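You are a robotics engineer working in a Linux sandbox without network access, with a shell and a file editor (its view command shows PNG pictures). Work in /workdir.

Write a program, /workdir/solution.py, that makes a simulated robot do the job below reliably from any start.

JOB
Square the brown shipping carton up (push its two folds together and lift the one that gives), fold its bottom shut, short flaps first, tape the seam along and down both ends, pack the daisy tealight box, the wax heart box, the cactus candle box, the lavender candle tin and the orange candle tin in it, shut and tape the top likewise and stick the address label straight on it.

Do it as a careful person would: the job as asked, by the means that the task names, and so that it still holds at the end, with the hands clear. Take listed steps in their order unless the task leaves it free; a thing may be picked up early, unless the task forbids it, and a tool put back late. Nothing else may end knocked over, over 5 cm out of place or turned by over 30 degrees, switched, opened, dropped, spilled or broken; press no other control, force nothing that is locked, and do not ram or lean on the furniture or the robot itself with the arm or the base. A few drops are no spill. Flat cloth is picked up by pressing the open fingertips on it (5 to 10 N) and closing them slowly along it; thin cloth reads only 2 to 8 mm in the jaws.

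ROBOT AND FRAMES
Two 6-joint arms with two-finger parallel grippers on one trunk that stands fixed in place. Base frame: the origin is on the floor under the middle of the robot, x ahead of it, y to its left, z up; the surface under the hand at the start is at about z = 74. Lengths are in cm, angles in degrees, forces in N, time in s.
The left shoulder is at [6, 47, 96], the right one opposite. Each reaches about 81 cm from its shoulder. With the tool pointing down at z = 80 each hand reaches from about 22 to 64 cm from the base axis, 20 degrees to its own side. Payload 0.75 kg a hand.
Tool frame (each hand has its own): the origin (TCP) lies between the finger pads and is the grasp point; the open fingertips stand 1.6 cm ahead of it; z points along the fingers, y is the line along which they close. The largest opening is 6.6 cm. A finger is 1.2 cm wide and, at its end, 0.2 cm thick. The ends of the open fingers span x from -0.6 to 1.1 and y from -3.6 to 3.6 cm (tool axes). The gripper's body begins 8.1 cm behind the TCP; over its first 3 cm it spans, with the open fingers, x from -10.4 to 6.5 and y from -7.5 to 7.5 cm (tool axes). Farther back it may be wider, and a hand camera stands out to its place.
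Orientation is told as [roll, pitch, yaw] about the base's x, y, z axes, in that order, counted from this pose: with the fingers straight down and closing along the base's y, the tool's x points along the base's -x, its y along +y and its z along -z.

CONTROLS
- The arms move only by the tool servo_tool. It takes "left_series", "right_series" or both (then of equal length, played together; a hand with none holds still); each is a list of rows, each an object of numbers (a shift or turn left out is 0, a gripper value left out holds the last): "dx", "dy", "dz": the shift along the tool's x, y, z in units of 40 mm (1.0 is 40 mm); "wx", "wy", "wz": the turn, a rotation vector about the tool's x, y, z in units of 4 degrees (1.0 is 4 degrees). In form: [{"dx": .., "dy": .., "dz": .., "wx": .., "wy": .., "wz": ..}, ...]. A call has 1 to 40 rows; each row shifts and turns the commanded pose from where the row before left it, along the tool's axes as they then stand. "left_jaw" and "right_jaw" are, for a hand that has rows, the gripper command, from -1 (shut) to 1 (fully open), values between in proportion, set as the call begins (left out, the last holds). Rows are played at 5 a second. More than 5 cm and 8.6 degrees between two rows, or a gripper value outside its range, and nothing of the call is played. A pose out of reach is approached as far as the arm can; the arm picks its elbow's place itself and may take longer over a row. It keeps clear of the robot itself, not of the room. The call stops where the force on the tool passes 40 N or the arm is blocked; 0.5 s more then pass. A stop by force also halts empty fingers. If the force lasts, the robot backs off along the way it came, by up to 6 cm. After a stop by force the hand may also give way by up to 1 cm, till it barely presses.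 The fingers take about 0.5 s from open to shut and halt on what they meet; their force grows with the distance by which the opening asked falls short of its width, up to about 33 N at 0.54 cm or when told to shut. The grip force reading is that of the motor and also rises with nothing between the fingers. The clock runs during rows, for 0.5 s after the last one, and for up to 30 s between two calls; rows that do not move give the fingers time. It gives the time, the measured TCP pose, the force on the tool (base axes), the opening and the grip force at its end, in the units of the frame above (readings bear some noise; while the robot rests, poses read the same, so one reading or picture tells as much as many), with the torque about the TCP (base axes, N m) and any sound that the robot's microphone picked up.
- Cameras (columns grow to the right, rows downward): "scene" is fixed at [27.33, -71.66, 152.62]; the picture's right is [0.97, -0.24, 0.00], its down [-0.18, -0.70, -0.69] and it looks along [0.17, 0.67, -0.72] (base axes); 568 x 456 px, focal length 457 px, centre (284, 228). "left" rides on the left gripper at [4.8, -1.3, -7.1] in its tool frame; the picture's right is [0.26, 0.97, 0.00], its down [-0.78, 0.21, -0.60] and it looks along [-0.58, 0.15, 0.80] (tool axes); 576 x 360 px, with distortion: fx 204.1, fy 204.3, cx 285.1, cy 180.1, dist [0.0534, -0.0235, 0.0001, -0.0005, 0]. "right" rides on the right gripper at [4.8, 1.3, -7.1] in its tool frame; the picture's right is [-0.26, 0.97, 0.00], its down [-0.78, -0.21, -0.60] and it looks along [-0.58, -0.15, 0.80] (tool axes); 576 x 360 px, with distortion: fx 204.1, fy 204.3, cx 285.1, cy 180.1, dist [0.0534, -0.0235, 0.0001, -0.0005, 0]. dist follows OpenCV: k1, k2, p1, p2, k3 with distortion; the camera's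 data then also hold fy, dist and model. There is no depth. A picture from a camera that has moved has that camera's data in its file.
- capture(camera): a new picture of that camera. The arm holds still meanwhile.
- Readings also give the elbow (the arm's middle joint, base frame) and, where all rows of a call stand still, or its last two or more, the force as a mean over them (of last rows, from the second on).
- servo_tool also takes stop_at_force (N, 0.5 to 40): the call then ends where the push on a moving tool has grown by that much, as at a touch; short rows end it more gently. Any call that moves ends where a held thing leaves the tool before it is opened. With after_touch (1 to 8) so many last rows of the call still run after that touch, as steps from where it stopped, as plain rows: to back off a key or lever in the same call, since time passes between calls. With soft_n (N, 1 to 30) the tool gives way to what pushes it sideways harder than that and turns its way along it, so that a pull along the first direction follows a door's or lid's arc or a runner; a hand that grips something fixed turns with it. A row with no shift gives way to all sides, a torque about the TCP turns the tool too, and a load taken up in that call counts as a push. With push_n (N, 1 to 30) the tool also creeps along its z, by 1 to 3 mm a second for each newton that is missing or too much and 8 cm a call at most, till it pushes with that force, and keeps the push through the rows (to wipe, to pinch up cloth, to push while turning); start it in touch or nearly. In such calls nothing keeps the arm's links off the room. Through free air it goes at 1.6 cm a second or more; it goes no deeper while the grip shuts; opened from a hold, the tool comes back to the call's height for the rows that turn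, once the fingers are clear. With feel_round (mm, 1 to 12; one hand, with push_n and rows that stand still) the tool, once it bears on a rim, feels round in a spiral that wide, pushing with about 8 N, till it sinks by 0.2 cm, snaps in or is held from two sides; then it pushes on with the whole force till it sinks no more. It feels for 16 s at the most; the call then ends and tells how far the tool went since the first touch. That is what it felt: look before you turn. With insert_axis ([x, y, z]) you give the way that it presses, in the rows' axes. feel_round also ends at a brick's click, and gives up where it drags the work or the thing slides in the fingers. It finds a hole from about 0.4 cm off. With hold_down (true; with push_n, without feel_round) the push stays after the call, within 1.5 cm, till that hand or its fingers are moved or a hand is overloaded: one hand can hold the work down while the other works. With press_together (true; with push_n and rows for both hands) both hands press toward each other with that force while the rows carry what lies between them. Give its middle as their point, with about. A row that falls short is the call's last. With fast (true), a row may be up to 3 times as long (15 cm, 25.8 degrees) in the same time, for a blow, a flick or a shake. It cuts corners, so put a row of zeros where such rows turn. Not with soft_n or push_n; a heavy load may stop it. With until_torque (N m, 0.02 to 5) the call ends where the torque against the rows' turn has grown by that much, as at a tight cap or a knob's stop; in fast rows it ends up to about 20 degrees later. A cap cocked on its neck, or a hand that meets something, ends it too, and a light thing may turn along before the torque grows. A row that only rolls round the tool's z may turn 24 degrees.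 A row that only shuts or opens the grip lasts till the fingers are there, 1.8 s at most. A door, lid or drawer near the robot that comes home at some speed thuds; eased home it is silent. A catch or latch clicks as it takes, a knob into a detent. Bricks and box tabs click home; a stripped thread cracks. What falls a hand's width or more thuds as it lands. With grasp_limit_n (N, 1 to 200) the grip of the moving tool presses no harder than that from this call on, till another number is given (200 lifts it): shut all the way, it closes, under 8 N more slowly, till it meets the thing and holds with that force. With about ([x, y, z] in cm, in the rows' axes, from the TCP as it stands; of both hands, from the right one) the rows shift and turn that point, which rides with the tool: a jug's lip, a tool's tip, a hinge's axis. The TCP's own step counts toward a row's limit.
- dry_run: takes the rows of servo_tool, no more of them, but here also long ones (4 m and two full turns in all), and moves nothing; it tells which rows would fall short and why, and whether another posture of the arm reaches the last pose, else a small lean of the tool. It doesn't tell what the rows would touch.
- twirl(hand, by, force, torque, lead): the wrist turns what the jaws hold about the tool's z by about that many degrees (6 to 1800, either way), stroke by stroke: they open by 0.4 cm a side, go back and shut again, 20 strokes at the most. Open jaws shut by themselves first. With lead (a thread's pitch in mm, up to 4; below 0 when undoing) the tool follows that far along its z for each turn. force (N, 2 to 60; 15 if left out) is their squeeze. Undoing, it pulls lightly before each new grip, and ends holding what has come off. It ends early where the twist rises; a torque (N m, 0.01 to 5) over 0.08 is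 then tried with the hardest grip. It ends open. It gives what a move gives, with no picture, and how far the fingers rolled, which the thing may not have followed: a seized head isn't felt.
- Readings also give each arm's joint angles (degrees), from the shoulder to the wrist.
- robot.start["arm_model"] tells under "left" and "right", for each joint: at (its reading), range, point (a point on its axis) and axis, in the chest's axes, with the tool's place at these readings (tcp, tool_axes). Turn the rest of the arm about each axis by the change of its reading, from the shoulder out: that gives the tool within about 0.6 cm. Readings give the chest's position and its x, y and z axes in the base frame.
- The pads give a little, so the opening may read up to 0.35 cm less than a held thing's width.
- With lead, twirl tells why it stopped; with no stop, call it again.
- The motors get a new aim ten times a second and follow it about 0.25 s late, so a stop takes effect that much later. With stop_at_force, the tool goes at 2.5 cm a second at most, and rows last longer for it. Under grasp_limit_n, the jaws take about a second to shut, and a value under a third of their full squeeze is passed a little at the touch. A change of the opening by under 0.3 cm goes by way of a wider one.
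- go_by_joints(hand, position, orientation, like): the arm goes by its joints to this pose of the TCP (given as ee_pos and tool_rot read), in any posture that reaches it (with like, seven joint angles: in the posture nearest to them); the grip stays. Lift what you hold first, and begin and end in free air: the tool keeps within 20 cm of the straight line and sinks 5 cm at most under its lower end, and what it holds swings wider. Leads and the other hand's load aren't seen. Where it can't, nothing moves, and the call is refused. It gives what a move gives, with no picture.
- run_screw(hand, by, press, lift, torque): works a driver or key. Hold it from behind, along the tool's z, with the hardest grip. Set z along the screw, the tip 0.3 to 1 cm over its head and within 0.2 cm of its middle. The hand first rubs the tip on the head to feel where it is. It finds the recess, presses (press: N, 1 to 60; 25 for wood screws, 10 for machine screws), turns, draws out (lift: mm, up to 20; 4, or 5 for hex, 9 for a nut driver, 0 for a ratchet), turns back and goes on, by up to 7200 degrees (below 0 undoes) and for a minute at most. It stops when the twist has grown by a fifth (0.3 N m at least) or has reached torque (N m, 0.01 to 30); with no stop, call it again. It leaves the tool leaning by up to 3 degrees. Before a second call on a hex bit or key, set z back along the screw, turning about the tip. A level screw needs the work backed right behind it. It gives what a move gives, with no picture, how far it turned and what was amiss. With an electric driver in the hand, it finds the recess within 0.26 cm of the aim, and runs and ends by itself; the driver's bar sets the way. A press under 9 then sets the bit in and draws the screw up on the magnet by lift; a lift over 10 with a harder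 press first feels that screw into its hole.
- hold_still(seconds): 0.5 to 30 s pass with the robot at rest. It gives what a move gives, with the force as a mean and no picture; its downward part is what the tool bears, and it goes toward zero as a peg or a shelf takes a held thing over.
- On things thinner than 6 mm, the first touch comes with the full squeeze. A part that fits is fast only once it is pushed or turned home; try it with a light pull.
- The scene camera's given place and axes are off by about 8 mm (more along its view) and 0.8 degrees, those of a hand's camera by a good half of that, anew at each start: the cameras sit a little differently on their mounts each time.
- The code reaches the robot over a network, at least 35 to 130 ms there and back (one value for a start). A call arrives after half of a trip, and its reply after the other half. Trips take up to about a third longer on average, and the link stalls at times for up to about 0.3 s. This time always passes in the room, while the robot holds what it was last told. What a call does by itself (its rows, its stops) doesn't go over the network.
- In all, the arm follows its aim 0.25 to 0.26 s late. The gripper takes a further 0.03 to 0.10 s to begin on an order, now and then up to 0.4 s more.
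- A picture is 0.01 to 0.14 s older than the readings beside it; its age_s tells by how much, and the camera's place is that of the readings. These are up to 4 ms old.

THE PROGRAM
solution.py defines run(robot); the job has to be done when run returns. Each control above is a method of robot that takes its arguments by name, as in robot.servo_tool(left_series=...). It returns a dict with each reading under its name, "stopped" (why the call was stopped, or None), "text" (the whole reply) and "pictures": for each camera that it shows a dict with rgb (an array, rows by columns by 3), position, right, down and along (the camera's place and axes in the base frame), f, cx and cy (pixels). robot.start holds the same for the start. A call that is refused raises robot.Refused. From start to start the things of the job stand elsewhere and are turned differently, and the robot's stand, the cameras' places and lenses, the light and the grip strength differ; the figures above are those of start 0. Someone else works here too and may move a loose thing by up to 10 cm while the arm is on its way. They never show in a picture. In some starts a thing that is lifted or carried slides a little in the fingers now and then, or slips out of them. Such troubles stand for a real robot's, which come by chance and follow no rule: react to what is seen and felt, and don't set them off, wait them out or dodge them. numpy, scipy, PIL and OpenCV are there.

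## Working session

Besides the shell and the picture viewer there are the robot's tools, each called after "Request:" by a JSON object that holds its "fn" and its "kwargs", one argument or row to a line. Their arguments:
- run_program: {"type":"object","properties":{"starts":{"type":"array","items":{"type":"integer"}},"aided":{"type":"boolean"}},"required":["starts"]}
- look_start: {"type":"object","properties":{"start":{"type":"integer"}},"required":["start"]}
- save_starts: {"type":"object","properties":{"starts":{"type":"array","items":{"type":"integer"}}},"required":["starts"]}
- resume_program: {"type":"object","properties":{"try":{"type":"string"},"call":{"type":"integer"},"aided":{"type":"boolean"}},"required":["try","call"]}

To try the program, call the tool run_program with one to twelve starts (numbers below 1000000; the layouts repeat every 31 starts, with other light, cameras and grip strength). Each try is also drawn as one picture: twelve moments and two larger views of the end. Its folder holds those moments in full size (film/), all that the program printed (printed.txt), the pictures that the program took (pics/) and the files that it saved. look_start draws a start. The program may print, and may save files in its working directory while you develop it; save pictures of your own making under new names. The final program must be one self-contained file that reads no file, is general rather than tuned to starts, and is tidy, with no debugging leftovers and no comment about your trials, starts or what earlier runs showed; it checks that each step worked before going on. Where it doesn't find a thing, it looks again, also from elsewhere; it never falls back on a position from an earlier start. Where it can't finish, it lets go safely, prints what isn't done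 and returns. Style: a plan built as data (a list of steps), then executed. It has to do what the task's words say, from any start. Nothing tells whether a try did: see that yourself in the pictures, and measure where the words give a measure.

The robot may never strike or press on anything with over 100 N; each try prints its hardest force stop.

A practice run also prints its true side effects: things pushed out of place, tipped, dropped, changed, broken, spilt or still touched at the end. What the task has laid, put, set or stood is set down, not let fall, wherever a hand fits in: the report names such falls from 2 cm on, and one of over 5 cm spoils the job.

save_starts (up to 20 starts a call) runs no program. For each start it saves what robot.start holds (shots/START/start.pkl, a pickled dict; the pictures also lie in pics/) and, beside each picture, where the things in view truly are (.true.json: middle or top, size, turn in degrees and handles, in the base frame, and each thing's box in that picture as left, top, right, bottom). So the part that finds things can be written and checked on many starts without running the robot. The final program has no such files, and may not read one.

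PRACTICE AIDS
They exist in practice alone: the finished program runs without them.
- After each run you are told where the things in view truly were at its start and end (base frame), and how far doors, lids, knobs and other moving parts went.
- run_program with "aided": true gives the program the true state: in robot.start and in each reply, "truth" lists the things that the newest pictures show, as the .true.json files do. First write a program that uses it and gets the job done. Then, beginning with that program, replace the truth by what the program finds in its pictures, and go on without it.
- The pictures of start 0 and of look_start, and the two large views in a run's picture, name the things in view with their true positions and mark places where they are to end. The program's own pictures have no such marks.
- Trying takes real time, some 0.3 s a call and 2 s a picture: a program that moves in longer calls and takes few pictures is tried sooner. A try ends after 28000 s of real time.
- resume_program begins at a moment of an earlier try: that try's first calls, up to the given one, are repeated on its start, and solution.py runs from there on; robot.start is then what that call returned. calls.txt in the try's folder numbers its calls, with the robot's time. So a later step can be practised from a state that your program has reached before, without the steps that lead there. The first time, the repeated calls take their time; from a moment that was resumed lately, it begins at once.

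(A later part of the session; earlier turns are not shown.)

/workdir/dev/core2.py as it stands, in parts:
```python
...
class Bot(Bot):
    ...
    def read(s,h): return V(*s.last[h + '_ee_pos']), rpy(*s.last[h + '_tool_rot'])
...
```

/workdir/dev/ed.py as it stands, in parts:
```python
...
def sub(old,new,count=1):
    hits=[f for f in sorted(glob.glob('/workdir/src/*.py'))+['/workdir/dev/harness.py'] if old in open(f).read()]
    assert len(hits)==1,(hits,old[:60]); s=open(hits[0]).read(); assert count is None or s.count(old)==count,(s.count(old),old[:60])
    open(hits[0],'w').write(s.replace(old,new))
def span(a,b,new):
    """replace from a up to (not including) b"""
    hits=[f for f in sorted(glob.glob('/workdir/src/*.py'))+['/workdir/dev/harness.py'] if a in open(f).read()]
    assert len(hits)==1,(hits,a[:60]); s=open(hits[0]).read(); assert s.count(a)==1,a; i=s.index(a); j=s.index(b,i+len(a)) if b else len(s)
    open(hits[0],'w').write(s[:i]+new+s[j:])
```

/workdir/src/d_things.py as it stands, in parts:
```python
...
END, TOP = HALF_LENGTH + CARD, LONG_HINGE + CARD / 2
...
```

```bash
cd /workdir && cat src/h_tape.py src/i_goods.py src/j_plan.py
```

```text
# ---------------------------------------------------------------------------------------------------------------------
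# Taping
# ---------------------------------------------------------------------------------------------------------------------

ROLLER, ROLLER_RADIUS = vec(23.55, -3.35, 0), 1.1
GUN_WEIGHT, GUN_MIDDLE = 2.8, vec(11.5, 1.5, 0)
GUN_BALLS = np.array([(x, 0, 0, 1.7) for x in (-4.5, -2, 0.5, 3, 5.5)]
                     + [(13.2 + 3 * cos(angle), 2.55 + 3 * sin(angle), 0, 3.2) for angle in range(0, 360, 45)]
                     + [(x, y, 1.6 * side, 1.4) for side in SIDES for x, y in (ROLLER[:2], (21.5, -1.8), (19, -1.5))])
GUN_GRASP = Pose((4.5, 0, -0.7), axes_along(vec(sin(35), 0, -cos(35)), -Y))
GUN_HANG = Pose((4.7, -0.1, -0.95), axes_along(vec(sin(51), 0, -cos(51)), -Y))  # sunk until its handle meets the hand
GRIP_STIFFNESS = 0.7  # N m per degree

# Stretches of the tape's way. For each point: x and z on the carton, the way that the surface faces there, the gun's
# lean, and the forces that press the roller on and pull it along.
UP_THE_FIRST_END = [[(-END, 0, -90, -51, 4, 0)],
                    [(-END, 1.5, -90, -53, 4, 2), (-END, 4.3, -90, -54, 4, 1.5)]]
ONTO_THE_SEAM = [[(-END, TOP + 1.6, -90, -52, 1, 2), (-11, TOP + 0.7, 0, -35, 0, 2)],
                 [(-11, TOP, 0, -25, 7, 1.5), (-8.5, TOP, 0, -20, 9, 1)],
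                 [(-5.5, TOP, 0, -20, 10, 0.8)], [(-2, TOP, 0, -20, 10, 0.5)]]
ALONG_THE_SEAM = [[(1, TOP, 0, 5, 9, 0.5)], [(4, TOP, 0, 22, 9, 0.5)], [(7.5, TOP, 0, 25, 9, 0.5)],
                  [(11.3, TOP, 0, 30, 9, 0.5)]]
DOWN_THE_SECOND_END = [[(END + 0.3, TOP, 45, 40, 0, 1), (END + 0.4, 3.8, 90, 52, 0, 0), (END + 0.3, 2.6, 90, 60, 0, 0),
                        (END, 2.6, 90, 60, 7, 0)],
                       [(END, 0, 90, 60, 9, 0.5)]]
CUT = [(END, 0, 90, lean, 6, 1) for lean in (50, 42, 38, 34, 30)]


def roller_at(carton, grip, x, z, facing, lean, push=0.0, pull=0.0):
    """The waypoint at which the gun's roller bears on the carton."""
    outward, onward = carton.R @ turn(Y, facing)[:, 2], carton.R @ turn(Y, facing)[:, 0]
    axes = carton.R @ turn(Y, lean) @ np.c_[-Z, -X, Y]
    gun = Pose(carton(x, -0.4, z) + ROLLER_RADIUS * outward - axes @ ROLLER, axes)
    tool, force = gun @ grip, pull * onward - push * outward
    moment = np.cross(gun(ROLLER) - tool.p, force) / 100
    return Press(Pose(tool.p, turn(axes[:, 2], moment @ axes[:, 2] / GRIP_STIFFNESS) @ tool.R), force + GUN_WEIGHT * Z,
                 moment + np.cross(gun(GUN_MIDDLE) - tool.p, GUN_WEIGHT * Z) / 100)


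def take_gun(job):
    body, right, gun = job.body, job.right, job.gun
    if right in job.homes:
        return
    hover_over(job, right, gun, lambda: (gun.pose @ GUN_GRASP).shifted(9 * Z), 5)
    grasp = gun.pose @ GUN_GRASP
    body.settle(right, grasp.shifted(4 * Z))
    body.settle(right, grasp, 0.3)
    body.set_jaws(right, 0, 0.6)
    if not 1.7 < body.width(right) < 2.7:
        body.set_jaws(right, 5)
        raise Trouble("the hand has missed the tape gun's handle")
    job.homes[right], right.opening = grasp, body.width(right)
    right.load = np.c_[GUN_HANG.local(GUN_BALLS[:, :3]), GUN_BALLS[:, 3]]
    body.move(right, grasp.shifted(9 * Z))
    body.anchor(right)


def gun_in_hand(job, views):
    """The tool's pose on the gun, as the pictures show it."""
    tool = job.body.tool(job.right)

    def grip(x):
        return GUN_HANG @ Pose(x[:3], from_rotvec(x[3:]))

    def model(x):
        return [(placed(blocks, tool @ grip(x).inverse()), paint) for blocks, paint in job.gun.parts]

    x, d, matched = refine(views, model, (0.4, 0.1, 0.4, 1, 5, 1), (1.5, 1, 0.6, 0.4))
    log('   in hand', x, d, round(matched, 2))
    return grip(x) if matched > 0.45 else GUN_HANG


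def lay_tape(job, grip, stretches):
    """Roll the gun along stretches, pressing harder wherever the tape is not heard to come off the roll."""
    body, harder = job.body, 0.0
    for stretch in stretches:
        for attempt in range(4):
            points = [(*point[:4], point[4] + harder * (point[4] > 0), point[5]) for point in stretch[-bool(attempt):]]
            body.move(job.right, *(roller_at(job.carton.pose, grip, *point) for point in points), speed=3, turn_rate=15)
            dbg(job, ('tape', grip, points[-1]), False)
            if "snap" in body.heard:
                raise Trouble("the tape has parted")
            roller = grip.local(ROLLER)
            if np.linalg.norm(body.tool(job.right)(roller) - job.right.pose(roller)) > 3:
                raise Trouble("the tape gun has not followed the carton")
            if "rip" in body.heard or harder >= 6 or not stretch[-1][4]:
                break
            harder += 2


def tape_seam(job):
    """One strip of tape: up the near end, along the seam, down the far end, and cut."""
    body, left, right = job.body, job.left, job.right
    take_gun(job)
    start = (-END - 3.5, 1.5, -90, -51)
    body.travel(right, roller_at(job.carton.pose, GUN_HANG, *start).pose, job.obstacles(job.gun))
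    views = job.look(left, right)
    job.carton = find_carton(views, job.carton, 0) or job.carton
    pose, grip = job.carton.pose, gun_in_hand(job, views)
    body.settle(right, roller_at(pose, grip, -END - 1.5, 0, -90, -51).pose, 0.3)
    dbg(job, ('tape', grip, 'ready'))
    lay_tape(job, grip, UP_THE_FIRST_END)
    lay_tape(job, grip, ONTO_THE_SEAM)

    gun_lane = Block(pose @ Pose((10, 6, 30)), (40, 10, 24))
    spot = pose(4, -6.3, TOP)
    ease, q = body.ease(left, touching(spot + 1.5 * Z, Z, ATTITUDES), ATTITUDES, job.obstacles() + [gun_lane], SHUT)
    axes = ATTITUDES[(np.minimum(ease, 1) - np.abs(q - left.q).max(1) / 150).argmax()]
    log('   beside', ease.max().round(1), angle_between(axes, left.pose.R).round())
    body.move(left, left.pose.shifted(2.5 * Z))
    body.anchor(left)
    body.set_jaws(left, SHUT)
    body.settle(left, touch(spot + 1.5 * Z, Z, axes).pose, 0.4)
    body.move(left, touch(spot, Z, axes), touch(spot, Z, axes, 16), speed=2)

    lay_tape(job, grip, ALONG_THE_SEAM)
    lay_tape(job, grip, DOWN_THE_SECOND_END)
    dbg(job, 'far wall')
    for point in CUT:
        body.move(right, roller_at(pose, grip, *point), speed=3, turn_rate=15)
        dbg(job, ('tape', grip, point), False)
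        if "snap" in body.heard:
            break
    body.move(right, roller_at(pose, grip, END + 3, 1, 90, 38), roller_at(pose, grip, END + 4, 9, 90, 38))
    body.anchor(right)
    body.move(left, left.pose.shifted(6 * Z))
    body.anchor(left)


def put_back(job, arm):
    """Set what a hand holds down where it was picked up."""
    home = job.homes[arm]
    job.body.travel(arm, home.shifted(9 * Z), job.obstacles(job.gun))
    job.body.move(arm, home, speed=4)
    release(job, arm)


def return_gun(job):
    if job.right in job.homes:
        put_back(job, job.right)
    job.find(job.gun, job.look(job.right))


def check_tape(job):
    """See that the tape lies along the seam and on both ends."""
    views, pose = job.survey_carton(), job.carton.pose
    patches = {"seam": (Z, lattice(np.linspace(-11, 11, 12), (-1, 1), (TOP,))),
               "near end": (-X, lattice((-END,), (-1, 1), (2, 3, 4))), "far end": (X, lattice((END,), (-1, 1), (2, 3, 4)))}
    for name, (normal, points) in patches.items():
        facing = [view for view in views if unit(pose.local(view.pose.p) - points.mean(0)) @ normal > 0.25]
        votes = sum((view.votes(TAPE_BROWN, pose(points)) for view in facing), np.zeros(len(points)))
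        log('   tape on', name, len(facing), (votes > 0).mean().round(2), (votes < 0).mean().round(2))


# ---------------------------------------------------------------------------------------------------------------------
# Packing and labelling
# ---------------------------------------------------------------------------------------------------------------------

FLOOR = 0.7  # the height of the carton's floor above the table
PACKING_LEAN = 18


def hover_over(job, arm, thing, hover, opening):
    """Bring a hand to its hover pose at a thing and look at the thing from there, following it if it has been moved."""
    for _ in range(4):
        expected = thing.pose
        job.body.travel(arm, hover(), job.obstacles(), opening)
        job.find(thing, job.look(arm, scene=False))
        if cdist(marks_on(thing.blocks()), marks_on(placed(thing.bulk, expected))).min(1).max() < 1.5:
            return
    raise Trouble(f"the {thing.name} keeps moving")


def release(job, arm, opening=WIDE, rise=9):
    job.body.set_jaws(arm, opening, 0.6)
    job.homes.pop(arm)
    arm.load = arm.load[:0]
    job.body.move(arm, arm.pose.shifted(rise * Z), speed=8)
    job.body.anchor(arm)


def leaning(headings, lean):
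    """Attitudes with level jaws and the fingers leaning toward the headings."""
    return turn(Z, headings) @ turn(Y, -lean) @ POINTING_DOWN


def grasp_place(middles, attitudes):
    return middles + 0.55 * Z - attitudes @ vec(0.35, 0, 0.6)


def grasp_headings(good, yaw):
    return yaw + np.arange(0, 360, max(good.yaws.stop, 15))


def grasp_ease(job, arm, good, middles, attitudes):
    """How easily a hand comes down on a good, for stacks of places of the good and attitudes of the hand."""
    places, obstacles = grasp_place(middles, attitudes), job.obstacles(good, TABLE_TOP)
    ease, q = job.body.ease(arm, places, attitudes, obstacles, WIDE)
    ease = np.minimum(ease, arm.comfort(*arm.solve(places + 9 * Z, attitudes)))
    return np.minimum(ease, AMPLE) - np.abs(q[:, 5]) / 600


def best_grasp(job, arm, good, leans):
    """The ease, lean and attitude of the best grasp on a good where it stands."""
    options = [(lean, axes) for lean in leans for axes in leaning(grasp_headings(good, good.pose.yaw), lean)]
    leans, attitudes = map(np.array, zip(*options))
    ease = grasp_ease(job, arm, good, good.pose.p, attitudes)
    best = (ease - np.abs(leans) / 80).argmax()
    return ease[best], leans[best], attitudes[best]


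def pick_up(job, arm, good, leans):
    """Take a good off the table; returns the lean at which it is held."""
    body = job.body

    def grasp():
        axes = best_grasp(job, arm, good, leans)[2]
        return Pose(grasp_place(good.pose.p, axes), axes)

    hover_over(job, arm, good, lambda: grasp().shifted(9 * Z), WIDE)
    lean = min(leans, key=lambda option: abs(sin(option) + arm.pose.R[2, 0]))
    axes = min(leaning(grasp_headings(good, good.pose.yaw), lean), key=lambda option: angle_between(option, arm.pose.R))
    pose = Pose(grasp_place(good.pose.p, axes), axes)
    body.settle(arm, pose.shifted((good.height + 1.3) * Z), speed=8)
    body.move(arm, pose.shifted((good.height - 0.7) * Z), speed=3)
    dbg(job, ('good', good, arm, 'down', lean), False)
    if body.lag(arm)[2] > 0.7:
        raise Trouble(f"a finger has come down on the {good.name}")
    body.move(arm, pose, speed=3)
    body.set_jaws(arm, 0, 0.6)
    if body.width(arm) < 3.5:
        body.set_jaws(arm, WIDE)
        raise Trouble(f"the hand has missed the {good.name}")
    job.homes[arm], arm.opening = pose, body.width(arm)
    corners = pose.local(marks_on(good.blocks())[::5])
    arm.load = np.c_[corners, np.full(len(corners), 0.3)]
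    body.move(arm, pose.shifted(7 * Z), speed=8)
    body.anchor(arm)
    dbg(job, ('good', good, arm, 'up', lean), False)
    return lean


def hand_over(job, good):
    """With the left hand, move a good to a free spot that the right hand reaches."""
    body, left, right = job.body, job.left, job.right
    job.rest(right)
    lean = pick_up(job, left, good, (0, 10, -10, 20, -20, 30, 40))
    spots = lattice(np.arange(job.edge + 5, 54, 1.5), np.arange(-8, 15, 1.5), (good.pose.p[2],))
    spots = spots[gap_to(job.obstacles(good, TABLE_TOP), spots[:, None], 0) > 3]
    headings = np.arange(0, 360, 15)
    middles, turns = np.repeat(spots, len(headings), 0), np.tile(headings, len(spots))
    outline = marks_on(good.bulk)[::3] @ np.swapaxes(turn(Z, turns), 1, 2)
    room = gap_to(job.obstacles(good, TABLE_TOP), middles[:, None] + outline, 0.5)
    giving = np.minimum(room, grasp_ease(job, left, good, middles, leaning(turns, lean))).reshape(len(spots), -1)
    left.q, held = REST_POSTURES[0], left.q
    taking = grasp_ease(job, right, good, middles, leaning(turns, PACKING_LEAN)).reshape(len(spots), -1)
    left.q = held
    taking = np.max([np.roll(taking, shift, 1) for shift in grasp_headings(good, 0) // 15], 0)
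    best = (np.minimum(giving, taking) + 0.1 * (giving + taking)).argmax()
    log('   spot', middles[best], turns[best], giving.ravel()[best].round(1), taking.ravel()[best].round(1))
    axes = leaning(turns[best], lean)
    pose = Pose(grasp_place(middles[best], axes), axes)
    body.travel(left, pose.shifted(6 * Z), job.obstacles(good))
    body.move(left, pose.shifted(1.5 * Z), pose, speed=4)
    good.pose = level(*middles[best], turns[best])
    release(job, left)


def lower_in(job, good, landing, resting):
    """Lower the good in the right hand into the carton at one spot, slide it on to another and set it down."""
    body, right, pose = job.body, job.right, job.carton.pose
    axes = leaning(pose.yaw - 90, PACKING_LEAN)

    def over(spot, height):
        return Pose(grasp_place(vec(*pose(*spot, 0)[:2], TABLE + FLOOR + good.height + height), axes), axes)

    entry = (0, landing[1])
    body.travel(right, over(entry, 13), job.obstacles(good))
    job.confirm_carton()
    body.move(right, over(entry, 5.5), speed=8)
    body.settle(right, over(landing, 4.5), 0.3)
    body.move(right, over(landing, 0.7), over(resting, 0.7), over(resting, 0), speed=4)
    dbg(job, ('good', good, right, 'in', 0))
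    release(job, right, min(body.width(right) + 1, WIDE), 2 * good.height)
    good.pose = None


def shove_to_end(job, good, spot):
    """Push a flat box that lies across the carton up to the end wall, to leave the middle free."""
    body, right, pose = job.body, job.right, job.carton.pose
    side, half_width = np.sign(spot[0]), good.bulk[0].half[1]
    inward, height = -side * pose.R[:, 0], TABLE + FLOOR + 1.2 - pose.p[2]
    points = [pose(side * x, spot[1], z) for x, z in ((abs(spot[0]) - half_width - 1.2, height + 3),
                                                       (abs(spot[0]) - half_width - 1.2, height),
                                                       (HALF_LENGTH - 2 * half_width - 0.4, height))]
    options = ATTITUDES[(angle_between(ATTITUDES, right.pose.R) < 50) & (ATTITUDES[..., 2] @ inward < 0.1)]
    cost = angle_between(options, right.pose.R) / 100
    stages = [Stage(touching(point, inward, options), options, job.obstacles(TABLE_TOP, job.carton)
                    + job.carton.blocks()[:8], cost) for point in points]
    attitudes, e = choose_attitudes(right, stages, SHUT)
    log('   shove', round(e, 1))
    above, behind, home = (touch(point, inward, axes) for point, axes in zip(points, attitudes))
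    body.set_jaws(right, SHUT)
    body.move(right, above, behind, home)
    dbg(job, ('good', good, right, 'shoved', 0), False)
    body.move(right, above)


def pack(job, index, landing, resting, shove=False):
    body, right, good = job.body, job.right, job.goods[index]
    job.rest(job.left)
    if best_grasp(job, right, good, (PACKING_LEAN,))[0] < 0.5:
        hand_over(job, good)
        job.rest(job.left)
    pick_up(job, right, good, (PACKING_LEAN,))
    lower_in(job, good, landing, resting)
    if shove:
        shove_to_end(job, good, resting)
    pose = job.carton.pose
    axes = leaning(pose.yaw - 90, PACKING_LEAN)
    body.move(right, Pose(pose(0, -1, 5), axes), Pose(pose(0, 1, 13), axes), speed=8)
    body.set_jaws(right, WIDE)
    body.anchor(right)
    floor = pose(lattice(np.arange(-10, 10.1), np.arange(-6, 6.1), (TABLE + FLOOR + good.height - pose.p[2],)))
    seen = find_thing(job.look(right, scene=False), good, floor)
    log('   packed at', seen and pose.local(seen.p))


def take_label(job):
    """Pinch the label's free end with the left hand and draw it off the feeder."""
    body, left, feeder = job.body, job.left, job.feeder

    def pinch(x, z):
        return fingertip_at(feeder.pose(x, 0, z), axes_along(feeder.pose.R @ vec(cos(35), 0, -sin(35)), -Z))

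    job.rest(job.right)
    job.face(left, feeder.pose.p, 12)
    job.find(feeder, job.look(left))
    body.travel(left, pinch(-7.5, 0.6), job.obstacles(), 3)
    body.settle(left, pinch(-6.7, 0.2))
    body.move(left, pinch(-3.9, -0.1), speed=3)
    body.set_jaws(left, 0, 0.8)
    body.move(left, pinch(-5, 1), pinch(-7, 4), pinch(-9, 9), speed=3)
    body.anchor(left)
    left.load = np.array([(0, 0, 5, 4), (0, 0, 9, 4)])
    dbg(job, 'label up')


def stick_label(job):
    """Lay the label along the carton beside the seam, far end first, and press it on with the right hand."""
    body, left, right, pose = job.body, job.left, job.right, job.carton.pose
    along, aside, far_end, free_length = pose.R[:, 0], 4.1, -5.0, 9.5
    laying = axes_along(-along - 0.75 * Z, -Z)
    pressing = min((axes_along(0.7 * along - Z, side * pose.R[:, 1]) for side in SIDES),
                   key=lambda axes: abs(right.solve(pose(0, aside, TOP), axes)[0][5]))

    def dab(x, height=0.0, force=0.0):
        return touch(pose(x, aside, TOP + height), Z, pressing, force)

    body.travel(left, fingertip_at(pose(far_end + 5.2, aside, TOP + 11), laying), job.obstacles())
    body.travel(right, dab(far_end - 7, 4).pose, job.obstacles(), 4.5)
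    job.confirm_carton()
    dbg(job, 'label over', False)
    body.move(left, *(fingertip_at(pose(far_end + free_length * cos(angle), aside, TOP + free_length * sin(angle)), laying)
                      for angle in (55, 40, 25, 12, 4)), speed=3)
    body.move(right, dab(far_end + 1.7, 2), dab(far_end + 1.7), dab(far_end + 1.7, force=8))
    dbg(job, 'label laid')
    body.set_jaws(left, 1)
    left.load = left.load[:0]
    body.move(left, left.pose.shifted(4 * along + 1.5 * Z), speed=2)
    body.move(left, left.pose.shifted(9 * along + 5 * Z))
    for last, x in itertools.pairwise(far_end + vec(1.7, 4.4, 7.1, 9.8)):
        body.move(right, dab(last, 1.5), dab(x, 1.5), dab(x), dab(x, force=8))
    body.move(right, dab(x, 6))
    for arm in body.arms:
        body.anchor(arm)
    dbg(job, 'label done')


# ---------------------------------------------------------------------------------------------------------------------
# The plan
# ---------------------------------------------------------------------------------------------------------------------

@dataclass
class Step:
    what: str
    action: object
    arguments: tuple = ()
    tries: int = 3


def clear_hands(job):
    job.rest(job.left, job.right)


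PLAN = [
    Step("calibrate the arms on the flat carton", learn_arms),
    Step("find the things on the table", survey_table),
    Step("square the carton up", square_up),
    Step("stand the carton bottom up", stand_bottom_up),
    Step("fold the bottom's short flaps", fold_short_flaps, (148,)),
    Step("fold the bottom's long flaps", fold_long_flaps),
    Step("tape the bottom", tape_seam),
    Step("put the tape gun back", return_gun),
    Step("check the bottom's tape", check_tape),
    Step("turn the carton upright", turn_upright),
    Step("open the top wide", open_wide),
    Step("pack the daisy tealight box", pack, (0, (1, -2.3), (2.8, -2.5), True)),
    Step("pack the wax heart box", pack, (1, (-1, -2.6), (-2.8, -2.8), True)),
    Step("pack the cactus candle box", pack, (2, (-1, -2.5), (-3.2, -5.2))),
    Step("pack the lavender candle tin", pack, (3, (2.8, 0), (3.3, -5.2))),
    Step("pack the orange candle tin", pack, (4, (0.3, 1.7), (0.3, 1.7))),
    Step("bring the carton back to its working place", bring_to, (-15, WORKING_YAW)),
    Step("fold the top's short flaps", fold_short_flaps, (141,)),
    Step("fold the top's long flaps", fold_long_flaps),
    Step("tape the top", tape_seam),
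    Step("put the tape gun back", return_gun),
    Step("check the top's tape", check_tape),
    Step("take the address label", take_label),
    Step("stick the address label on", stick_label),
    Step("take the hands clear", clear_hands),
]


def let_go(job):
    """Back both hands away from whatever they touch, and set down what they hold."""
    body = job.body
    for arm in body.arms:
        if body.clearance(arm, arm.q[None], job.obstacles(), arm.opening)[0] < 1:
            body.move(arm, arm.pose.shifted(3 * Z - 3 * arm.pose.R[:, 2]))
            body.anchor(arm)
    for arm in list(job.homes):
        put_back(job, arm)


def carry_out(job, step):
    """Do a step, trying again after a trouble; tells whether it is done."""
    for _ in range(step.tries):
        try:
            step.action(job, *step.arguments)
            return True
        except (Trouble, job.body.robot.Refused) as trouble:
            print(f"Could not {step.what}: {trouble}.")
            dbg(job, ('trouble', trouble))
        try:
            let_go(job)
        except (Trouble, job.body.robot.Refused) as trouble:
            print(f"Could not let go: {trouble}.")
    return False


def run(robot):
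    job = Job(robot)
    for index, step in enumerate(PLAN):
        if not carry_out(job, step):
            print("Not done: " + "; ".join(undone.what for undone in PLAN[index:]) + ".")
            return
    print("The carton is packed, taped and labelled.")
```

```bash
cd /workdir && cat dev/harness.py dev/b dev/lg dev/ed.py dev/rr.py
```

```text
# ======================= development harness =======================
from scipy.optimize import least_squares
import pickle, json, os, sys, time, traceback, types
np.set_printoptions(precision=2, suppress=True, linewidth=200)
RESUME=None; UNTIL=99; FROM=None; HOOK=None; STOP_ON_TROUBLE=False
def log(*a):
    with open('log.txt','a') as f: print(*a,file=f)
class Spy:
    def __init__(s,robot): s.r=robot; s.start=robot.start; s.n=0; s.T={}; s.Refused=robot.Refused; s.note(robot.start)
    def __getstate__(s): return {k:v for k,v in s.__dict__.items() if k not in('r','start','Refused')}
    def note(s,r):
        for t in r.get('truth') or []: s.T[t['name'].replace('brown shipping ','').replace('carton ','')]=dict(t,n=s.n)
        extra=[l[:250] for l in r.get('text','').split('\n') if l and not l.startswith(('left_','right_','clock','chest','left joints','right joints','truth','stops so far')) and l.replace('rip','').strip(' ,.')!='heard:']
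        if extra and 'clock' in r and extra!=['heard: snap']: log('  TEXT',s.n,extra)
        with open('rec.pkl','ab') as f: pickle.dump((s.n,{k:v for k,v in r.items() if k not in('pictures','text','arm_model')}),f)
        return r
    def servo_tool(s,**k): s.n+=1; return s.note(dict(s.r.servo_tool(**k),sent=(s.n,k)))
    def hold_still(s,**k): s.n+=1; return s.note(s.r.hold_still(**k))
    def capture(s,camera):
        s.n+=1
        r=s.note(s.r.capture(camera=camera)); p=r['pictures'][camera]; cv2.imwrite(f'c{s.n:03d}_{camera[0]}.png',p['rgb'][...,::-1])
        json.dump({k:(v.tolist() if hasattr(v,'tolist') else v) for k,v in p.items() if k!='rgb'},open(f'c{s.n:03d}_{camera[0]}.json','w')); return r
class Pk(pickle.Pickler):
    def persistent_id(s,o): return o.__name__ if isinstance(o,(type,types.FunctionType)) and globals().get(o.__name__) is o and o.__module__==Pose.__module__ else None
class Un(pickle.Unpickler):
    def persistent_load(s,n): return globals()[n]
def mark(job,index):
    b=job.body; b.reading={k:v for k,v in b.reading.items() if k not in('pictures','truth')}
    with open(f'st{b.robot.n:03d}.pkl','wb') as f: Pk(f).dump((job,index))
    log(f'== mark {b.robot.n} t={b.reading.get("clock")} cpu={time.process_time():.0f} next {index}: {PLAN[index].what if index<len(PLAN) else "END"}')
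def restore(robot,run,n):
    job,index=Un(open(f'/workdir/runs/{run}/st{n:03d}.pkl','rb')).load(); job.body.robot.r=robot; job.body.robot.Refused=robot.Refused
    for old,new in zip((job.gun,job.feeder,*job.goods),(tape_gun(),label_feeder(),*goods())): old.parts,old.bulk=new.parts,new.bulk
    return job,index
def tcarton(job):
    """truth in the frame of the believed carton"""
    T=job.body.robot.T; n=job.body.robot.n; o=''
    if job.carton and 'carton' in T and T['carton']['n']==n:
        t=T['carton']; c=vec(*t['centre']); w=min((job.carton.wall(i).p for i in(2,3)),key=lambda p:np.linalg.norm(p-c))
        o+=f" d={((c-w)@turn(Z,job.carton.pose.yaw)).round(1)} dyaw={wrap(t['yaw']-job.carton.pose.yaw,180):.0f} tilt {t['tilt']}"
    T={k:t for k,t in T.items() if t['n']==n}
    o+=''.join(f" {k[0]}W {T[k]['now']:.0f}" for k in('left wall','right wall') if k in T)
    for e in('bottom','top'): o+=f' {e[0].upper()}:'+','.join(f"{T[f'{k} {e} flap']['now']:.0f}" if f'{k} {e} flap' in T else '?' for k in('left','right','front','back'))
    return o
def moved(job):
    t=job.body.robot.T.get('carton'); now=np.r_[t['centre'],t['yaw']/5]; last=getattr(job,'_last',now*0)
    if np.abs(now-last).max()<.45: return ''
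    job._last=now; return tcarton(job).split(' tilt')[0]
def tgun(job,guess):
    t=job.body.robot.T.get('red tape gun')
    if not t or t['n']!=job.body.robot.n: return None
    c=vec(*t['centre']); h=vec(*t['handles'][0]); f=lambda x:from_rotvec(x)@guess.R
    x=least_squares(lambda x:np.r_[(f(x)@vec(9.33,1.78,0)-(c-h))/.05,(np.degrees(np.arccos(f(x)[2,2]))-t['tilt'])/.4*(t['tilt']>5),x*.05,(x@guess.R[:,0])*.7],np.zeros(3)).x
    return Pose(h,f(x))
def dbg(job,tag,picture=True):
    b=job.body; T=b.robot.T
    if picture: b.robot.capture(camera='scene')
    o=f'#{b.robot.n} '
    if isinstance(tag,str): log(o+tag+tcarton(job),'lag',*(b.lag(a).round(1) for a in b.arms))
    elif tag[0]=='trouble':
        log(o+'!!TROUBLE',tag[1],[f.name for f in traceback.extract_tb(tag[1].__traceback__)[1:]],tcarton(job))
        if STOP_ON_TROUBLE: raise KeyboardInterrupt
    elif tag[0]=='tape':
        g0=b.tool(job.right)@tag[1].inverse(); g=tgun(job,g0); P=job.carton.pose
        lean=lambda g:round(atan2(-g.R[:,0]@P.R[:,0],-g.R[2,0]))
        log(o+'tape',np.round(tag[2],1) if not isinstance(tag[2],str) else tag[2],'est',P.local(g0(ROLLER)).round(1),lean(g0),*(('true',P.local(g(ROLLER)).round(1),lean(g)) if g else ()),'rips',b.heard.count('rip'),'SNAP'*('snap' in b.heard),moved(job))
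    elif tag[0]=='good':
        _,good,arm,what,lean=tag; t=T.get(good.name)
        if t and t['n']==b.robot.n:
            c=vec(*t['centre']); log(o+what,good.name[:6],arm.name[0],lean,'in tool',b.tool(arm).local(c).round(1),'in carton',job.carton.pose.local(c).round(1),'yaw',round(wrap(t['yaw']-job.carton.pose.yaw,180)),'tilt',t['tilt'],'w',b.width(arm),'lag',b.lag(arm).round(1),moved(job))
        else: log(o+what,good.name[:6],arm.name[0],lean,'unseen','w',b.width(arm),'lag',b.lag(arm).round(1))
def tthings(job):
    T=job.body.robot.T; o=''
    for th,k in [(job.gun,'red tape gun'),(job.feeder,'address label')]+[(g,g.name) for g in job.goods]:
        if th.pose and k in T:
            t=T[k]; d=vec(*(t['handles'][0] if th is job.gun else t['centre']))-th.pose.p; dy=wrap(t['yaw']-th.pose.yaw,90)*(len(th.yaws)>1)
            if np.abs(d).max()>.35 or abs(dy)>3: o+=f' {th.name[:6]} {d.round(1)} {dy:.0f}'
    return o
def run(robot):
    t0=time.time()
    try:
        if RESUME: job,first=restore(robot,*RESUME)
        else: job,first=Job(Spy(robot)),0
        if type(robot).__name__=='M': robot.job=job
        if HOOK: HOOK(job)
        for index in range(first if FROM is None else FROM,min(len(PLAN),UNTIL)):
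            if not carry_out(job,PLAN[index]): log('FAILED',PLAN[index].what); break
            log('   state'+tcarton(job)+tthings(job)*(index==1)); mark(job,index+1)
        else: log('FINISHED')
    except KeyboardInterrupt: pass
    except Exception as e: log('ABORT',repr(e),[(f.name,f.line[:70]) for f in traceback.extract_tb(e.__traceback__)[-4:]])
    log('wall',round(time.time()-t0),'cpu',round(time.process_time()))
#!/bin/bash
# dev/b [python statements...]  -> solution.py with harness
cd /workdir; cat src/*.py dev/harness.py > solution.py; for f in "$@"; do if [ -f "dev/$f" ]; then cat dev/$f; else echo "$f"; fi >> solution.py; done
python3 -m pyflakes solution.py 2>/dev/null | grep -v "imported but\|redefinition"; python3 -B -c "import solution"
#!/bin/bash
# dev/lg [runprefix] [from-step] : logs of a run
cd /workdir; p=${1:-$(basename $(dev/last) | cut -c1-3)}
for d in runs/$p*; do echo "#### $d"; sed -n "/next ${2:-0}:/,\$p" $d/log.txt > /tmp/lg.txt; [ -s /tmp/lg.txt ] || cp $d/log.txt /tmp/lg.txt; sed 's/  */ /g; s/\[ /[/g; s/ \]/]/g; s/-0\([], ]\)/0\1/g; s/\.\([] ]\)/\1/g' /tmp/lg.txt | cut -c1-${W:-200} | tail -${N:-200}; done
import glob
def sub(old,new,count=1):
    hits=[f for f in sorted(glob.glob('/workdir/src/*.py'))+['/workdir/dev/harness.py'] if old in open(f).read()]
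    assert len(hits)==1,(hits,old[:60]); s=open(hits[0]).read(); assert count is None or s.count(old)==count,(s.count(old),old[:60])
    open(hits[0],'w').write(s.replace(old,new))
def span(a,b,new):
    """replace from a up to (not including) b"""
    hits=[f for f in sorted(glob.glob('/workdir/src/*.py'))+['/workdir/dev/harness.py'] if a in open(f).read()]
    assert len(hits)==1,(hits,a[:60]); s=open(hits[0]).read(); assert s.count(a)==1,a; i=s.index(a); j=s.index(b,i+len(a)) if b else len(s)
    open(hits[0],'w').write(s[:i]+new+s[j:])
"""offline helpers: load(run) -> dict n->reading ; job_at(run,n)"""
import sys,os,glob,pickle; sys.dont_write_bytecode=True
os.makedirs('/workdir/tmp/off',exist_ok=True); os.chdir('/workdir/tmp/off')
for f in sorted(glob.glob('/workdir/src/*.py'))+['/workdir/dev/harness.py']: exec(compile(open(f).read(),f,'exec'))
log=print
def load(run):
    out={}; f=open(f'/workdir/runs/{run}/rec.pkl','rb'); last={}
    try:
        while 1:
            n,r=pickle.load(f); last={**last,**r}; out[n]=dict(last,T={t['name'].replace('brown shipping ','').replace('carton ',''):t for t in r.get('truth') or []})
    except EOFError: return out
class Dummy: Refused=KeyError
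def job_at(run,n=None):
    n=n or int(sorted(glob.glob(f'/workdir/runs/{run}/st*.pkl'))[-1][-7:-4]); return restore(Dummy(),run,n)[0]
def view(job,run,n,R=None):
    f=glob.glob(f'/workdir/runs/{run}/c{n:03d}_?.png')[0]; eye={'s':job.scene,'l':job.eyes[job.left],'r':job.eyes[job.right]}[f[-5]]
    return View(eye,dict(json.load(open(f[:-3]+'json')),rgb=cv2.imread(f)[...,::-1]),(R or load(run))[n])
def draw(v,parts,size=300,reach=.6):
    hsv=cv2.merge([v.hue,v.saturation,v.value]); im=np.clip(cv2.cvtColor(hsv,cv2.COLOR_HSV2BGR)*215,0,255)
    m=np.dstack([v.hidden*120.,v.share_of(parts[0][1])*255,v.share_of(parts[0][1])*255]); P=np.concatenate([v.project(marks_on(b)) for b,_ in parts])
    P=np.clip(P,0,im.shape[1::-1]); c=(P.min(0)+P.max(0))/2; k=size/((P.max(0)-P.min(0)).max()*1.2+20); A=np.c_[np.eye(2)*k,size/2-c*k]
    im,m=[cv2.warpAffine(np.uint8(i),A,(size,size)) for i in(im,m)]
    for b,p in parts:
        o=Outline(v,b,p,reach)
        for q in v.project(marks_on(b)): cv2.circle(im,tuple(np.int32(np.clip(q*k+A[:,2],-9,9999)).tolist()),0,(255,0,0),-1)
        for q in o.edges: cv2.circle(m,tuple(np.int32(q*k+A[:,2]).tolist()),1,(0,0,255),-1)
    return np.hstack([im,m])
def sheet(ims,cols=3):
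    ims=ims+[ims[0]*0]*(-len(ims)%cols); cv2.imwrite('/workdir/tmp/a.png',np.vstack([np.hstack(ims[i:i+cols]) for i in range(0,len(ims),cols)]))
```

```bash
cd /workdir && dev/lg 055; dev/lg 054; ls runs | tail -30; ls runs/037* | head -30; grep -h -i "rip\|snap" runs/037*/log.txt | head -40 | cut -c1-220
```

```text
#### runs/055_start0
 find tape g [44.9 -54.3] 9 [0.12 0.07 0.45] 0.95 0.97
 carton 0 [40.3 -15] 130 0 [90 90 89 90] 0.08 0.91
 in hand [-0.53 -0.12 -0.57 -0.18 -0.48 -0.19] [0.11 0.08 0.22 0.88 1.15 0.79] 0.76
#133 tape ready est [-15 -0.5 -0.2] -51 true [-14.8 -0.3 -0.6] -50 rips 0 d=[-0.1 0.2 0] dyaw=-0
#134 tape [-12.4 0 -90 -51 4 0] est [-13.5 -0.3 0.9] -51 true [-13.7 0 0] -49 rips 0 
#135 tape [-12.4 0 -90 -51 6 0] est [-13.3 -0.2 1.2] -51 true [-13.7 0.1 -0.2] -48 rips 0 
#136 tape [-12.4 0 -90 -51 8 0] est [-12.8 0 1.5] -52 true [-13.6 0.4 -0.6] -46 rips 0 
#137 tape [-12.4 0 -90 -51 10 0] est [-12.8 0.1 1.6] -52 true [-13.5 0.2 -0.5] -46 rips 0 
#138 tape [-12.4 4.3 -90 -54 10 1.5] est [-12.1 0.1 5.2] -56 true [-13.5 1.3 1.9] -46 rips 1 
#139 tape [-11 5.9 0 -35 0 2] est [-10.2 -0.2 8] -36 true [-10.7 0.3 6.8] -33 rips 0 
 TEXT 140 ['heard: snap, rip']
#140 tape [-8.5 5.2 0 -20 9 1] est [-8.5 -0.2 6.8] -20 true [-7.9 0.9 6.5] -21 rips 1 SNAP 
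#141 !!TROUBLE the tape has parted ['tape_seam', 'lay_tape'] d=[0.1 0.3 0] dyaw=0 tilt 90 lW 90 rW 90 B:90,90,90,90 T:0,0,2,?
wall 52 cpu 3
#### runs/054_start0
 find tape g [44.9 -54.3] 9 [0.12 0.08 0.48] 0.95 0.94
 carton 0 [40.3 -15] 131 0 [90 90 89 90] 0.08 0.9
 in hand [-0.03 -0.09 -0.53 -0.46 -10.06 0.23] [0.11 0.08 0.19 0.89 1.43 0.76] 0.7
#131 tape ready est [-15.1 -0.3 -0.3] -51 true [-14.9 0.5 -0.1] -52 rips 0 d=[-0.1 0.2 0] dyaw=-1
#132 tape [-12.4 0 -90 -51 4 0] est [-13.4 -0.5 0.8] -51 true [-13.6 0.1 0.3] -49 rips 1 d=[-0.1 0.2 0] dyaw=-1
#133 tape [-12.4 4.3 -90 -54 4 1.5] est [-13.2 -0.5 5.6] -55 true [-13.6 0.2 4.8] -52 rips 1 d=[-0.1 0.2 0.2] dyaw=-1
#134 tape [-9 5.2 0 -20 9 1] est [-12.1 0.7 4.3] -15 true [-13.7 1.1 3.5] -9 rips 0 d=[-0.1 0.2 0] dyaw=-1
#135 tape [-9 5.2 0 -20 11 1] est [-12.1 0.7 4.1] -15 true [-13.5 1.2 3.2] -10 rips 1 d=[-0.1 0.2 0.2] dyaw=-1
#136 tape [-5.5 5.2 0 -20 12 0.8] est [-10.1 0.9 3.3] -12 true [-13.5 2 2.1] -1 rips 0 d=[-0 0.3 0] dyaw=-1
#137 tape [-5.5 5.2 0 -20 14 0.8] est [-10 1 3] -12 true [-13.7 2.3 1.8] 0 rips 0 d=[-0 0.3 0] dyaw=-1
#138 tape [-5.5 5.2 0 -20 16 0.8] est [-9.9 1.2 2.6] -11 true [-13.7 2.4 1.4] 0 rips 0 d=[-0 0.3 0] dyaw=-1
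#139 tape [-2 5.2 0 -20 16 0.5] est [-7.7 1.3 2] -9 true [-13.6 3.6 0.9] 8 rips 0 d=[0.1 0.4 0] dyaw=-1
 beside 1.7 35.0
#144 tape [1 5.2 0 5 9 0.5] est [-1.4 0.7 4.7] 9 true [-4.7 4.8 4.8] 18 rips 0 d=[10.3 -4.4 0] dyaw=-21
#145 tape [1 5.2 0 5 11 0.5] est [-1.4 0.8 4.7] 9 true [-4.6 4.9 5] 18 rips 0 d=[10.3 -4.4 0] dyaw=-21
#146 tape [1 5.2 0 5 13 0.5] est [-1.3 0.9 4.8] 9 true [-4.4 5.3 5] 18 rips 0 d=[10.3 -4.4 0] dyaw=-21
#147 tape [1 5.2 0 5 15 0.5] est [-1.2 1.1 4.7] 9 true [-4.3 5.4 5] 18 rips 0 d=[10.3 -4.4 0] dyaw=-21
#148 tape [4 5.2 0 22 15 0.5] est [2.1 0.9 3.8] 24 true [-2.2 6.8 6.5] 39 rips 0 d=[10.4 -4.4 0] dyaw=-21
#149 tape [7.5 5.2 0 25 15 0.5] est [7.6 0.3 4.1] 25 true [3.3 6.2 6.6] 39 rips 0 d=[14.1 -4 0] dyaw=-31
#150 tape [11.3 5.2 0 30 15 0.5] est [11.4 -0.2 4.4] 29 true [8.6 2.7 5] 36 rips 0 d=[14.8 -2.9 -0] dyaw=-31
 TEXT 151 ['heard: snap']
#151 tape [12.4 2.6 90 60 7 0] est [10.7 -0.8 5.6] 66 true [8.7 -2.6 6.3] 70 rips 0 SNAP d=[14.8 -2.9 -0] dyaw=-31
#152 !!TROUBLE the tape has parted ['tape_seam', 'lay_tape'] d=[14.8 -2.9 -0] dyaw=-31 tilt 90 lW 88 rW 88 B:91,93,53,90 T:0,0,?,-7
wall 86 cpu 3
032_start25
033_start11
034_start11
035_start11
036_start11
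037_start11
038_start11
039_start11
040_start11
041_start11
042_start11
043_start11
044_start11
045_start11
046_start11
047_start0
047_start11
048_start0
049_start0
050_start0
050_start11
051_start13
051_start22
051_start5
051_start9
052_start0
052_start22
053_start0
054_start0
055_start0
c091_s.png
calls.txt
film
film.png
log.txt
pics
printed.txt
solution.py
st092.pkl
st098.pkl
st103.pkl
#77 (-12.35, 0, -90, -55, 4, 0) rol [-13.51   0.22   0.42] ln -54 ax [1. 0.] ih [ 0. -1. -0.] box [ 41.5 -15.3] 132  rip
#78 (-12.35, 1.5, -90, -55, 4, 2) rol [-13.44   0.59   2.  ] ln -54 ax [1. 0.] ih [ 0. -2. -0.] box [ 41.4 -15.1] 132  rip
#80 (-12.35, 4.5, -90, -55, 4, 2) rol [-13.44   0.31   5.02] ln -54 ax [1. 0.] ih [ 0. -2.  0.] box [ 41.3 -15.1] 132  rip
#82 (-12, 5.35, 0, -25, 7, 2) rol [-11.09   0.54   6.57] ln -26 ax [ 1. -1.] ih [-0.  1. -0.] box [ 41.7 -15.4] 132  rip
#83 (-10, 5.35, 0, -20, 9, 2) rol [-9.22  0.69  6.54] ln -21 ax [ 1. -1.] ih [-0.  1. -0.] box [ 41.7 -15.4] 132  rip
#84 (-8, 5.35, 0, -20, 9, 2) rol [-7.52  0.71  6.45] ln -20 ax [ 1. -1.] ih [-0.  0. -0.] box [ 41.7 -15.4] 132  rip
#85 (-6, 5.35, 0, -20, 9, 2) rol [-5.43  0.69  6.37] ln -20 ax [-0. -2.] ih [ 1.  0. -0.] box [ 41.7 -15.4] 132  rip
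#86 (-4, 5.35, 0, -20, 13, 2) rol [-3.14  1.02  6.43] ln -21 ax [ 1. -2.] ih [ 0.  2. -0.] box [ 41.7 -15.4] 132  rip
#87 (-2, 5.35, 0, -20, 13, 2) rol [-0.92  0.91  6.5 ] ln -22 ax [ 1. -2.] ih [ 0.  3. -0.] box [ 41.7 -15.4] 132  rip
#93 (0, 5.35, 0, 0, 10, 2) rol [1.89 1.1  6.38] ln -4 ax [ 0. -2.] ih [-0.  3. -0.] box [ 41.7 -15.3] 132  rip
#94 (2, 5.35, 0, 10, 10, 2) rol [4.13 1.04 6.45] ln 6 ax [-1. -2.] ih [ 1.  3. -1.] box [ 41.8 -15.3] 132  rip
#95 (4, 5.35, 0, 20, 10, 2) rol [5.43 1.18 6.4 ] ln 18 ax [-1. -3.] ih [-0.  0. -2.] box [ 41.8 -15.3] 132  rip
#96 (6, 5.35, 0, 25, 10, 2) rol [7.06 1.14 6.34] ln 24 ax [-0. -3.] ih [-0. -1. -2.] box [ 41.8 -15.3] 132  rip
#97 (9, 5.35, 0, 25, 10, 2) rol [10.04  1.06  6.35] ln 24 ax [-2. -3.] ih [ 0. -0. -3.] box [ 41.8 -15.3] 132  rip
#98 (12, 5.35, 0, 25, 10, 2) rol [13.99  1.64  4.87] ln 23 ax [-2. -4.] ih [ 0. -0. -2.] box [ 41.8 -15.3] 132  rip
  TEXT 106 ['heard: snap']
#106 (12.35, 0, 90, 36, 3, 1) rol [14.12  0.83  0.48] ln 34 ax [-1. -2.] ih [-1.  2. -1.] box [ 41.8 -15.2] 132  snap
```

```bash
cd /workdir && python3 - <<'E'
exec(open('dev/ed.py').read())
span('UP_THE_FIRST_END = ','                 [(-5.5, TOP','''UP_THE_FIRST_END = [[(-END, 0.6, -90, -58, 4, 0)],
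                    [(-END, 2, -90, -60, 4, 2), (-END, 4.3, -90, -58, 4, 1.5)]]
ONTO_THE_SEAM = [[(-END, TOP + 1.2, -90, -50, 3, 2), (-11.8, TOP + 0.3, 0, -36, 0, 2.5)],
                 [(-11.6, TOP, 0, -25, 7, 2), (-8.5, TOP, 0, -20, 9, 1)],
''')
sub('start = (-END - 3.5, 1.5, -90, -51)','start = (-END - 3.5, 2.5, -90, -58)')
sub('-END - 1.5, 0, -90, -51).pose','-END - 1.5, 0.6, -90, -58).pose')
E
dev/b STOP_ON_TROUBLE=1 UNTIL=11 "RESUME='053_start0',116"
```

```text
(no output)
```

Request:
{"fn": "resume_program", "kwargs": {
  "try": "053_start0",
  "call": 116,
  "aided": true
}}

```text
start 0: the program ran to its end; ended at 354 s after 36 calls; force stops 0; side effects: parcel back bottom is still touched; parcel gun is still touched; picture: runs/056_start0/film.png
truly, at the start (base frame, cm): brown shipping carton middle [44.3, -13.3, 74.2], turned -73.0 degrees; daisy tealight box middle [44.3, 22.4, 75.2], turned -118.0 degrees; brown shipping carton inside top [40.0, -14.6, 82.8], turned -73.0 degrees; wax heart box middle [33.8, 15.2, 75.3], turned 15.0 degrees; cactus candle box middle [48.7, 12.1, 76.0], turned 119.0 degrees; lavender candle tin middle [31.0, 5.6, 75.9], turned 174.0 degrees; orange candle tin middle [59.4, 23.6, 75.9], turned -81.0 degrees; address label middle [58.9, 12.2, 81.5], turned -92.0 degrees; brown shipping carton left bottom flap middle [34.6, -12.6, 74.9], turned to 0.0 degrees (shut 90.0, open 0.0); brown shipping carton front bottom flap middle [35.3, -16.1, 74.2], turned to 0.0 degrees (shut 90.0, open 0.0); brown shipping carton left wall middle [43.2, -10.0, 74.9], turned to 2.0 degrees (shut 90.0, open 0.0); label feeder middle [61.5, 12.1, 77.7], turned -92.0 degrees; brown shipping carton left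 top flap middle [51.8, -7.3, 74.9], turned to 0.0 degrees (shut 90.0, open 0.0); brown shipping carton front top flap middle [53.2, -10.5, 74.2], turned to 0.0 degrees (shut 90.0, open 0.0); brown shipping carton back bottom flap middle [40.4, -32.3, 75.2], turned to 0.0 degrees (shut 90.0, open 0.0); brown shipping carton back wall middle [49.3, -29.5, 75.2], turned to 178.0 degrees (shut 90.0, open 0.0)
truly, at the end (base frame, cm): brown shipping carton middle [33.6, -20.8, 87.6], turned -50.0 degrees; daisy tealight box middle [44.3, 22.4, 75.2], turned -118.0 degrees; brown shipping carton inside top [40.3, -15.2, 92.1], turned -50.0 degrees; wax heart box middle [33.8, 15.2, 75.3], turned 15.0 degrees; cactus candle box middle [48.7, 12.1, 76.0], turned 119.0 degrees; orange candle tin middle [59.4, 23.6, 75.9], turned -81.0 degrees; address label middle [58.9, 12.2, 81.5], turned -92.0 degrees; brown shipping carton back bottom flap middle [43.6, -12.4, 92.7], turned to 90.3 degrees (shut 90.0, open 0.0); brown shipping carton left bottom flap middle [35.2, -9.2, 92.3], turned to 90.2 degrees (shut 90.0, open 0.0); red tape gun middle [28.6, -0.8, 101.7], turned -55.0 degrees; brown shipping carton back wall middle [46.9, -9.6, 87.6], turned to 90.2 degrees (shut 90.0, open 0.0); brown shipping carton left wall middle [32.4, -5.9, 87.6], turned to 89.8 degrees (shut 90.0, open 0.0); brown shipping carton front bottom flap middle [36.9, -18.0, 92.7], turned to 90.2 degrees (shut 90.0, open 0.0); brown shipping carton right bottom flap middle [45.4, -21.2, 92.3], turned to 90.0 degrees (shut 90.0, open 0.0); brown shipping carton left top flap middle [32.4, -5.9, 78.6], turned to 0.0 degrees (shut 90.0, open 0.0); brown shipping carton right wall middle [48.2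, -24.5, 87.6], turned to 89.8 degrees (shut 90.0, open 0.0)
truly, parts that move: brown shipping carton left bottom flap turns from 90 (shut) to 0 (open) degrees: 0 at the start, 0 to 90.2 on the way, 90.2 at the end; brown shipping carton front bottom flap turns from 90 (shut) to 0 (open) degrees: 0 at the start, 0 to 90.3 on the way, 90.2 at the end; brown shipping carton left wall turns from 90 (shut) to 0 (open) degrees: 2 at the start, 2 to 89.8 on the way, 89.8 at the end; brown shipping carton left top flap turns from 90 (shut) to 0 (open) degrees: 0 at the start, 0 to 0 on the way, 0 at the end; brown shipping carton front top flap turns from 90 (shut) to 0 (open) degrees: 0 at the start, 0 to 2.2 on the way, 1.6 at the end; brown shipping carton back bottom flap turns from 90 (shut) to 0 (open) degrees: 0 at the start, 0 to 90.3 on the way, 90.3 at the end; brown shipping carton back wall turns from 90 (shut) to 0 (open) degrees: 178 at the start, 90.2 to 178 on the way, 90.2 at the end; brown shipping carton right bottom flap turns from 90 (shut) to 0 (open) degrees: 90 at the start, 90 to 90 on the way, 90 at the end
Could not tape the bottom: the right arm does not reach [ 24.    6.3 113.8] (joints [ 87.  41.  26. -53.  98.  18.]).
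```

```bash
cd /workdir && dev/lg
```

```text
#### runs/056_start0
 find tape g [44.9 -54.3] 9 [0.12 0.07 0.48] 0.93 0.97
 carton 0 [40.3 -14.9] 130 0 [90 90 89 90] 0.08 0.88
 in hand [-0.25 -0.07 -0.39 -0.3 -0.81 0.11] [0.09 0.07 0.16 0.84 1.04 0.76] 0.82
#130 tape ready est [-15.1 -0.3 0.2] -57 true [-15.1 0.1 0.2] -57 rips 0 d=[-0.1 0.2 0] dyaw=-0
#131 tape [-12.4 0.6 -90 -58 4 0] est [-13.6 -0.5 1.4] -58 true [-13.6 0.1 1] -57 rips 1 
#132 tape [-12.4 4.3 -90 -58 4 1.5] est [-13.3 -0.3 5.5] -59 true [-13.6 0 4.7] -56 rips 1 
#133 tape [-11.8 5.5 0 -36 0 2.5] est [-10.8 -0.5 7.8] -38 true [-11.4 -0.1 6.9] -35 rips 1 
#134 tape [-8.5 5.2 0 -20 9 1] est [-8.8 -0.1 6.5] -19 true [-8.7 0.5 6.5] -20 rips 1 
#135 tape [-5.5 5.2 0 -20 10 0.8] est [-5.9 -0.1 6.4] -19 true [-5.6 0.4 6.5] -20 rips 1 
#136 tape [-2 5.2 0 -20 10 0.5] est [-2.6 -0 6.4] -18 true [-2.3 0.3 6.5] -20 rips 1 
 beside 1.7 35.0
#143 tape [1 5.2 0 5 9 0.5] est [1 0.3 6.5] 5 true [1.4 1 6.4] 4 rips 2 
#144 tape [4 5.2 0 22 9 0.5] est [4 -0.4 6.5] 22 true [4 0.5 6.5] 22 rips 2 
#145 tape [7.5 5.2 0 25 9 0.5] est [7.5 -0.4 6.4] 25 true [7.4 0.7 6.4] 25 rips 1 
#146 tape [11.3 5.2 0 30 9 0.5] est [11.5 -0.5 6.4] 30 true [11.3 0.4 6.4] 30 rips 1 
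#147 tape [12.4 2.6 90 60 7 0] est [12.7 -0.3 3.3] 62 true [13.5 0.7 2.2] 58 rips 1 
#148 tape [12.4 0 90 60 9 0.5] est [12.2 -0.3 1.1] 63 true [13.6 0.5 -0.6] 56 rips 1 
#149 far wall d=[-0.1 0.2 0] dyaw=0 tilt 90 lW 90 rW 90 B:90,90,90,90 T:0,?,?,? lag [-0.2 -0.2 0] [0.7 -0.3 0.4]
#150 tape [12.4 0 90 50 6 1] est [12 -0.3 1] 52 true [13.5 0.5 -0.3] 45 rips 0 
#151 tape [12.4 0 90 42 6 1] est [12 -0.3 0.9] 44 true [13.8 0.4 -0.3] 37 rips 0 SNAP 
#152 !!TROUBLE the right arm does not reach [24 6.3 113.8] (joints [87 41 26 -53 98 18]) ['tape_seam', 'move', 'stroke', 'joints_for'] d=[-0.1 0.2 0] dyaw=0 tilt 90 lW 90 rW 90 B:90,90,90,90 T:0,?,?,?
wall 119 cpu 3
```

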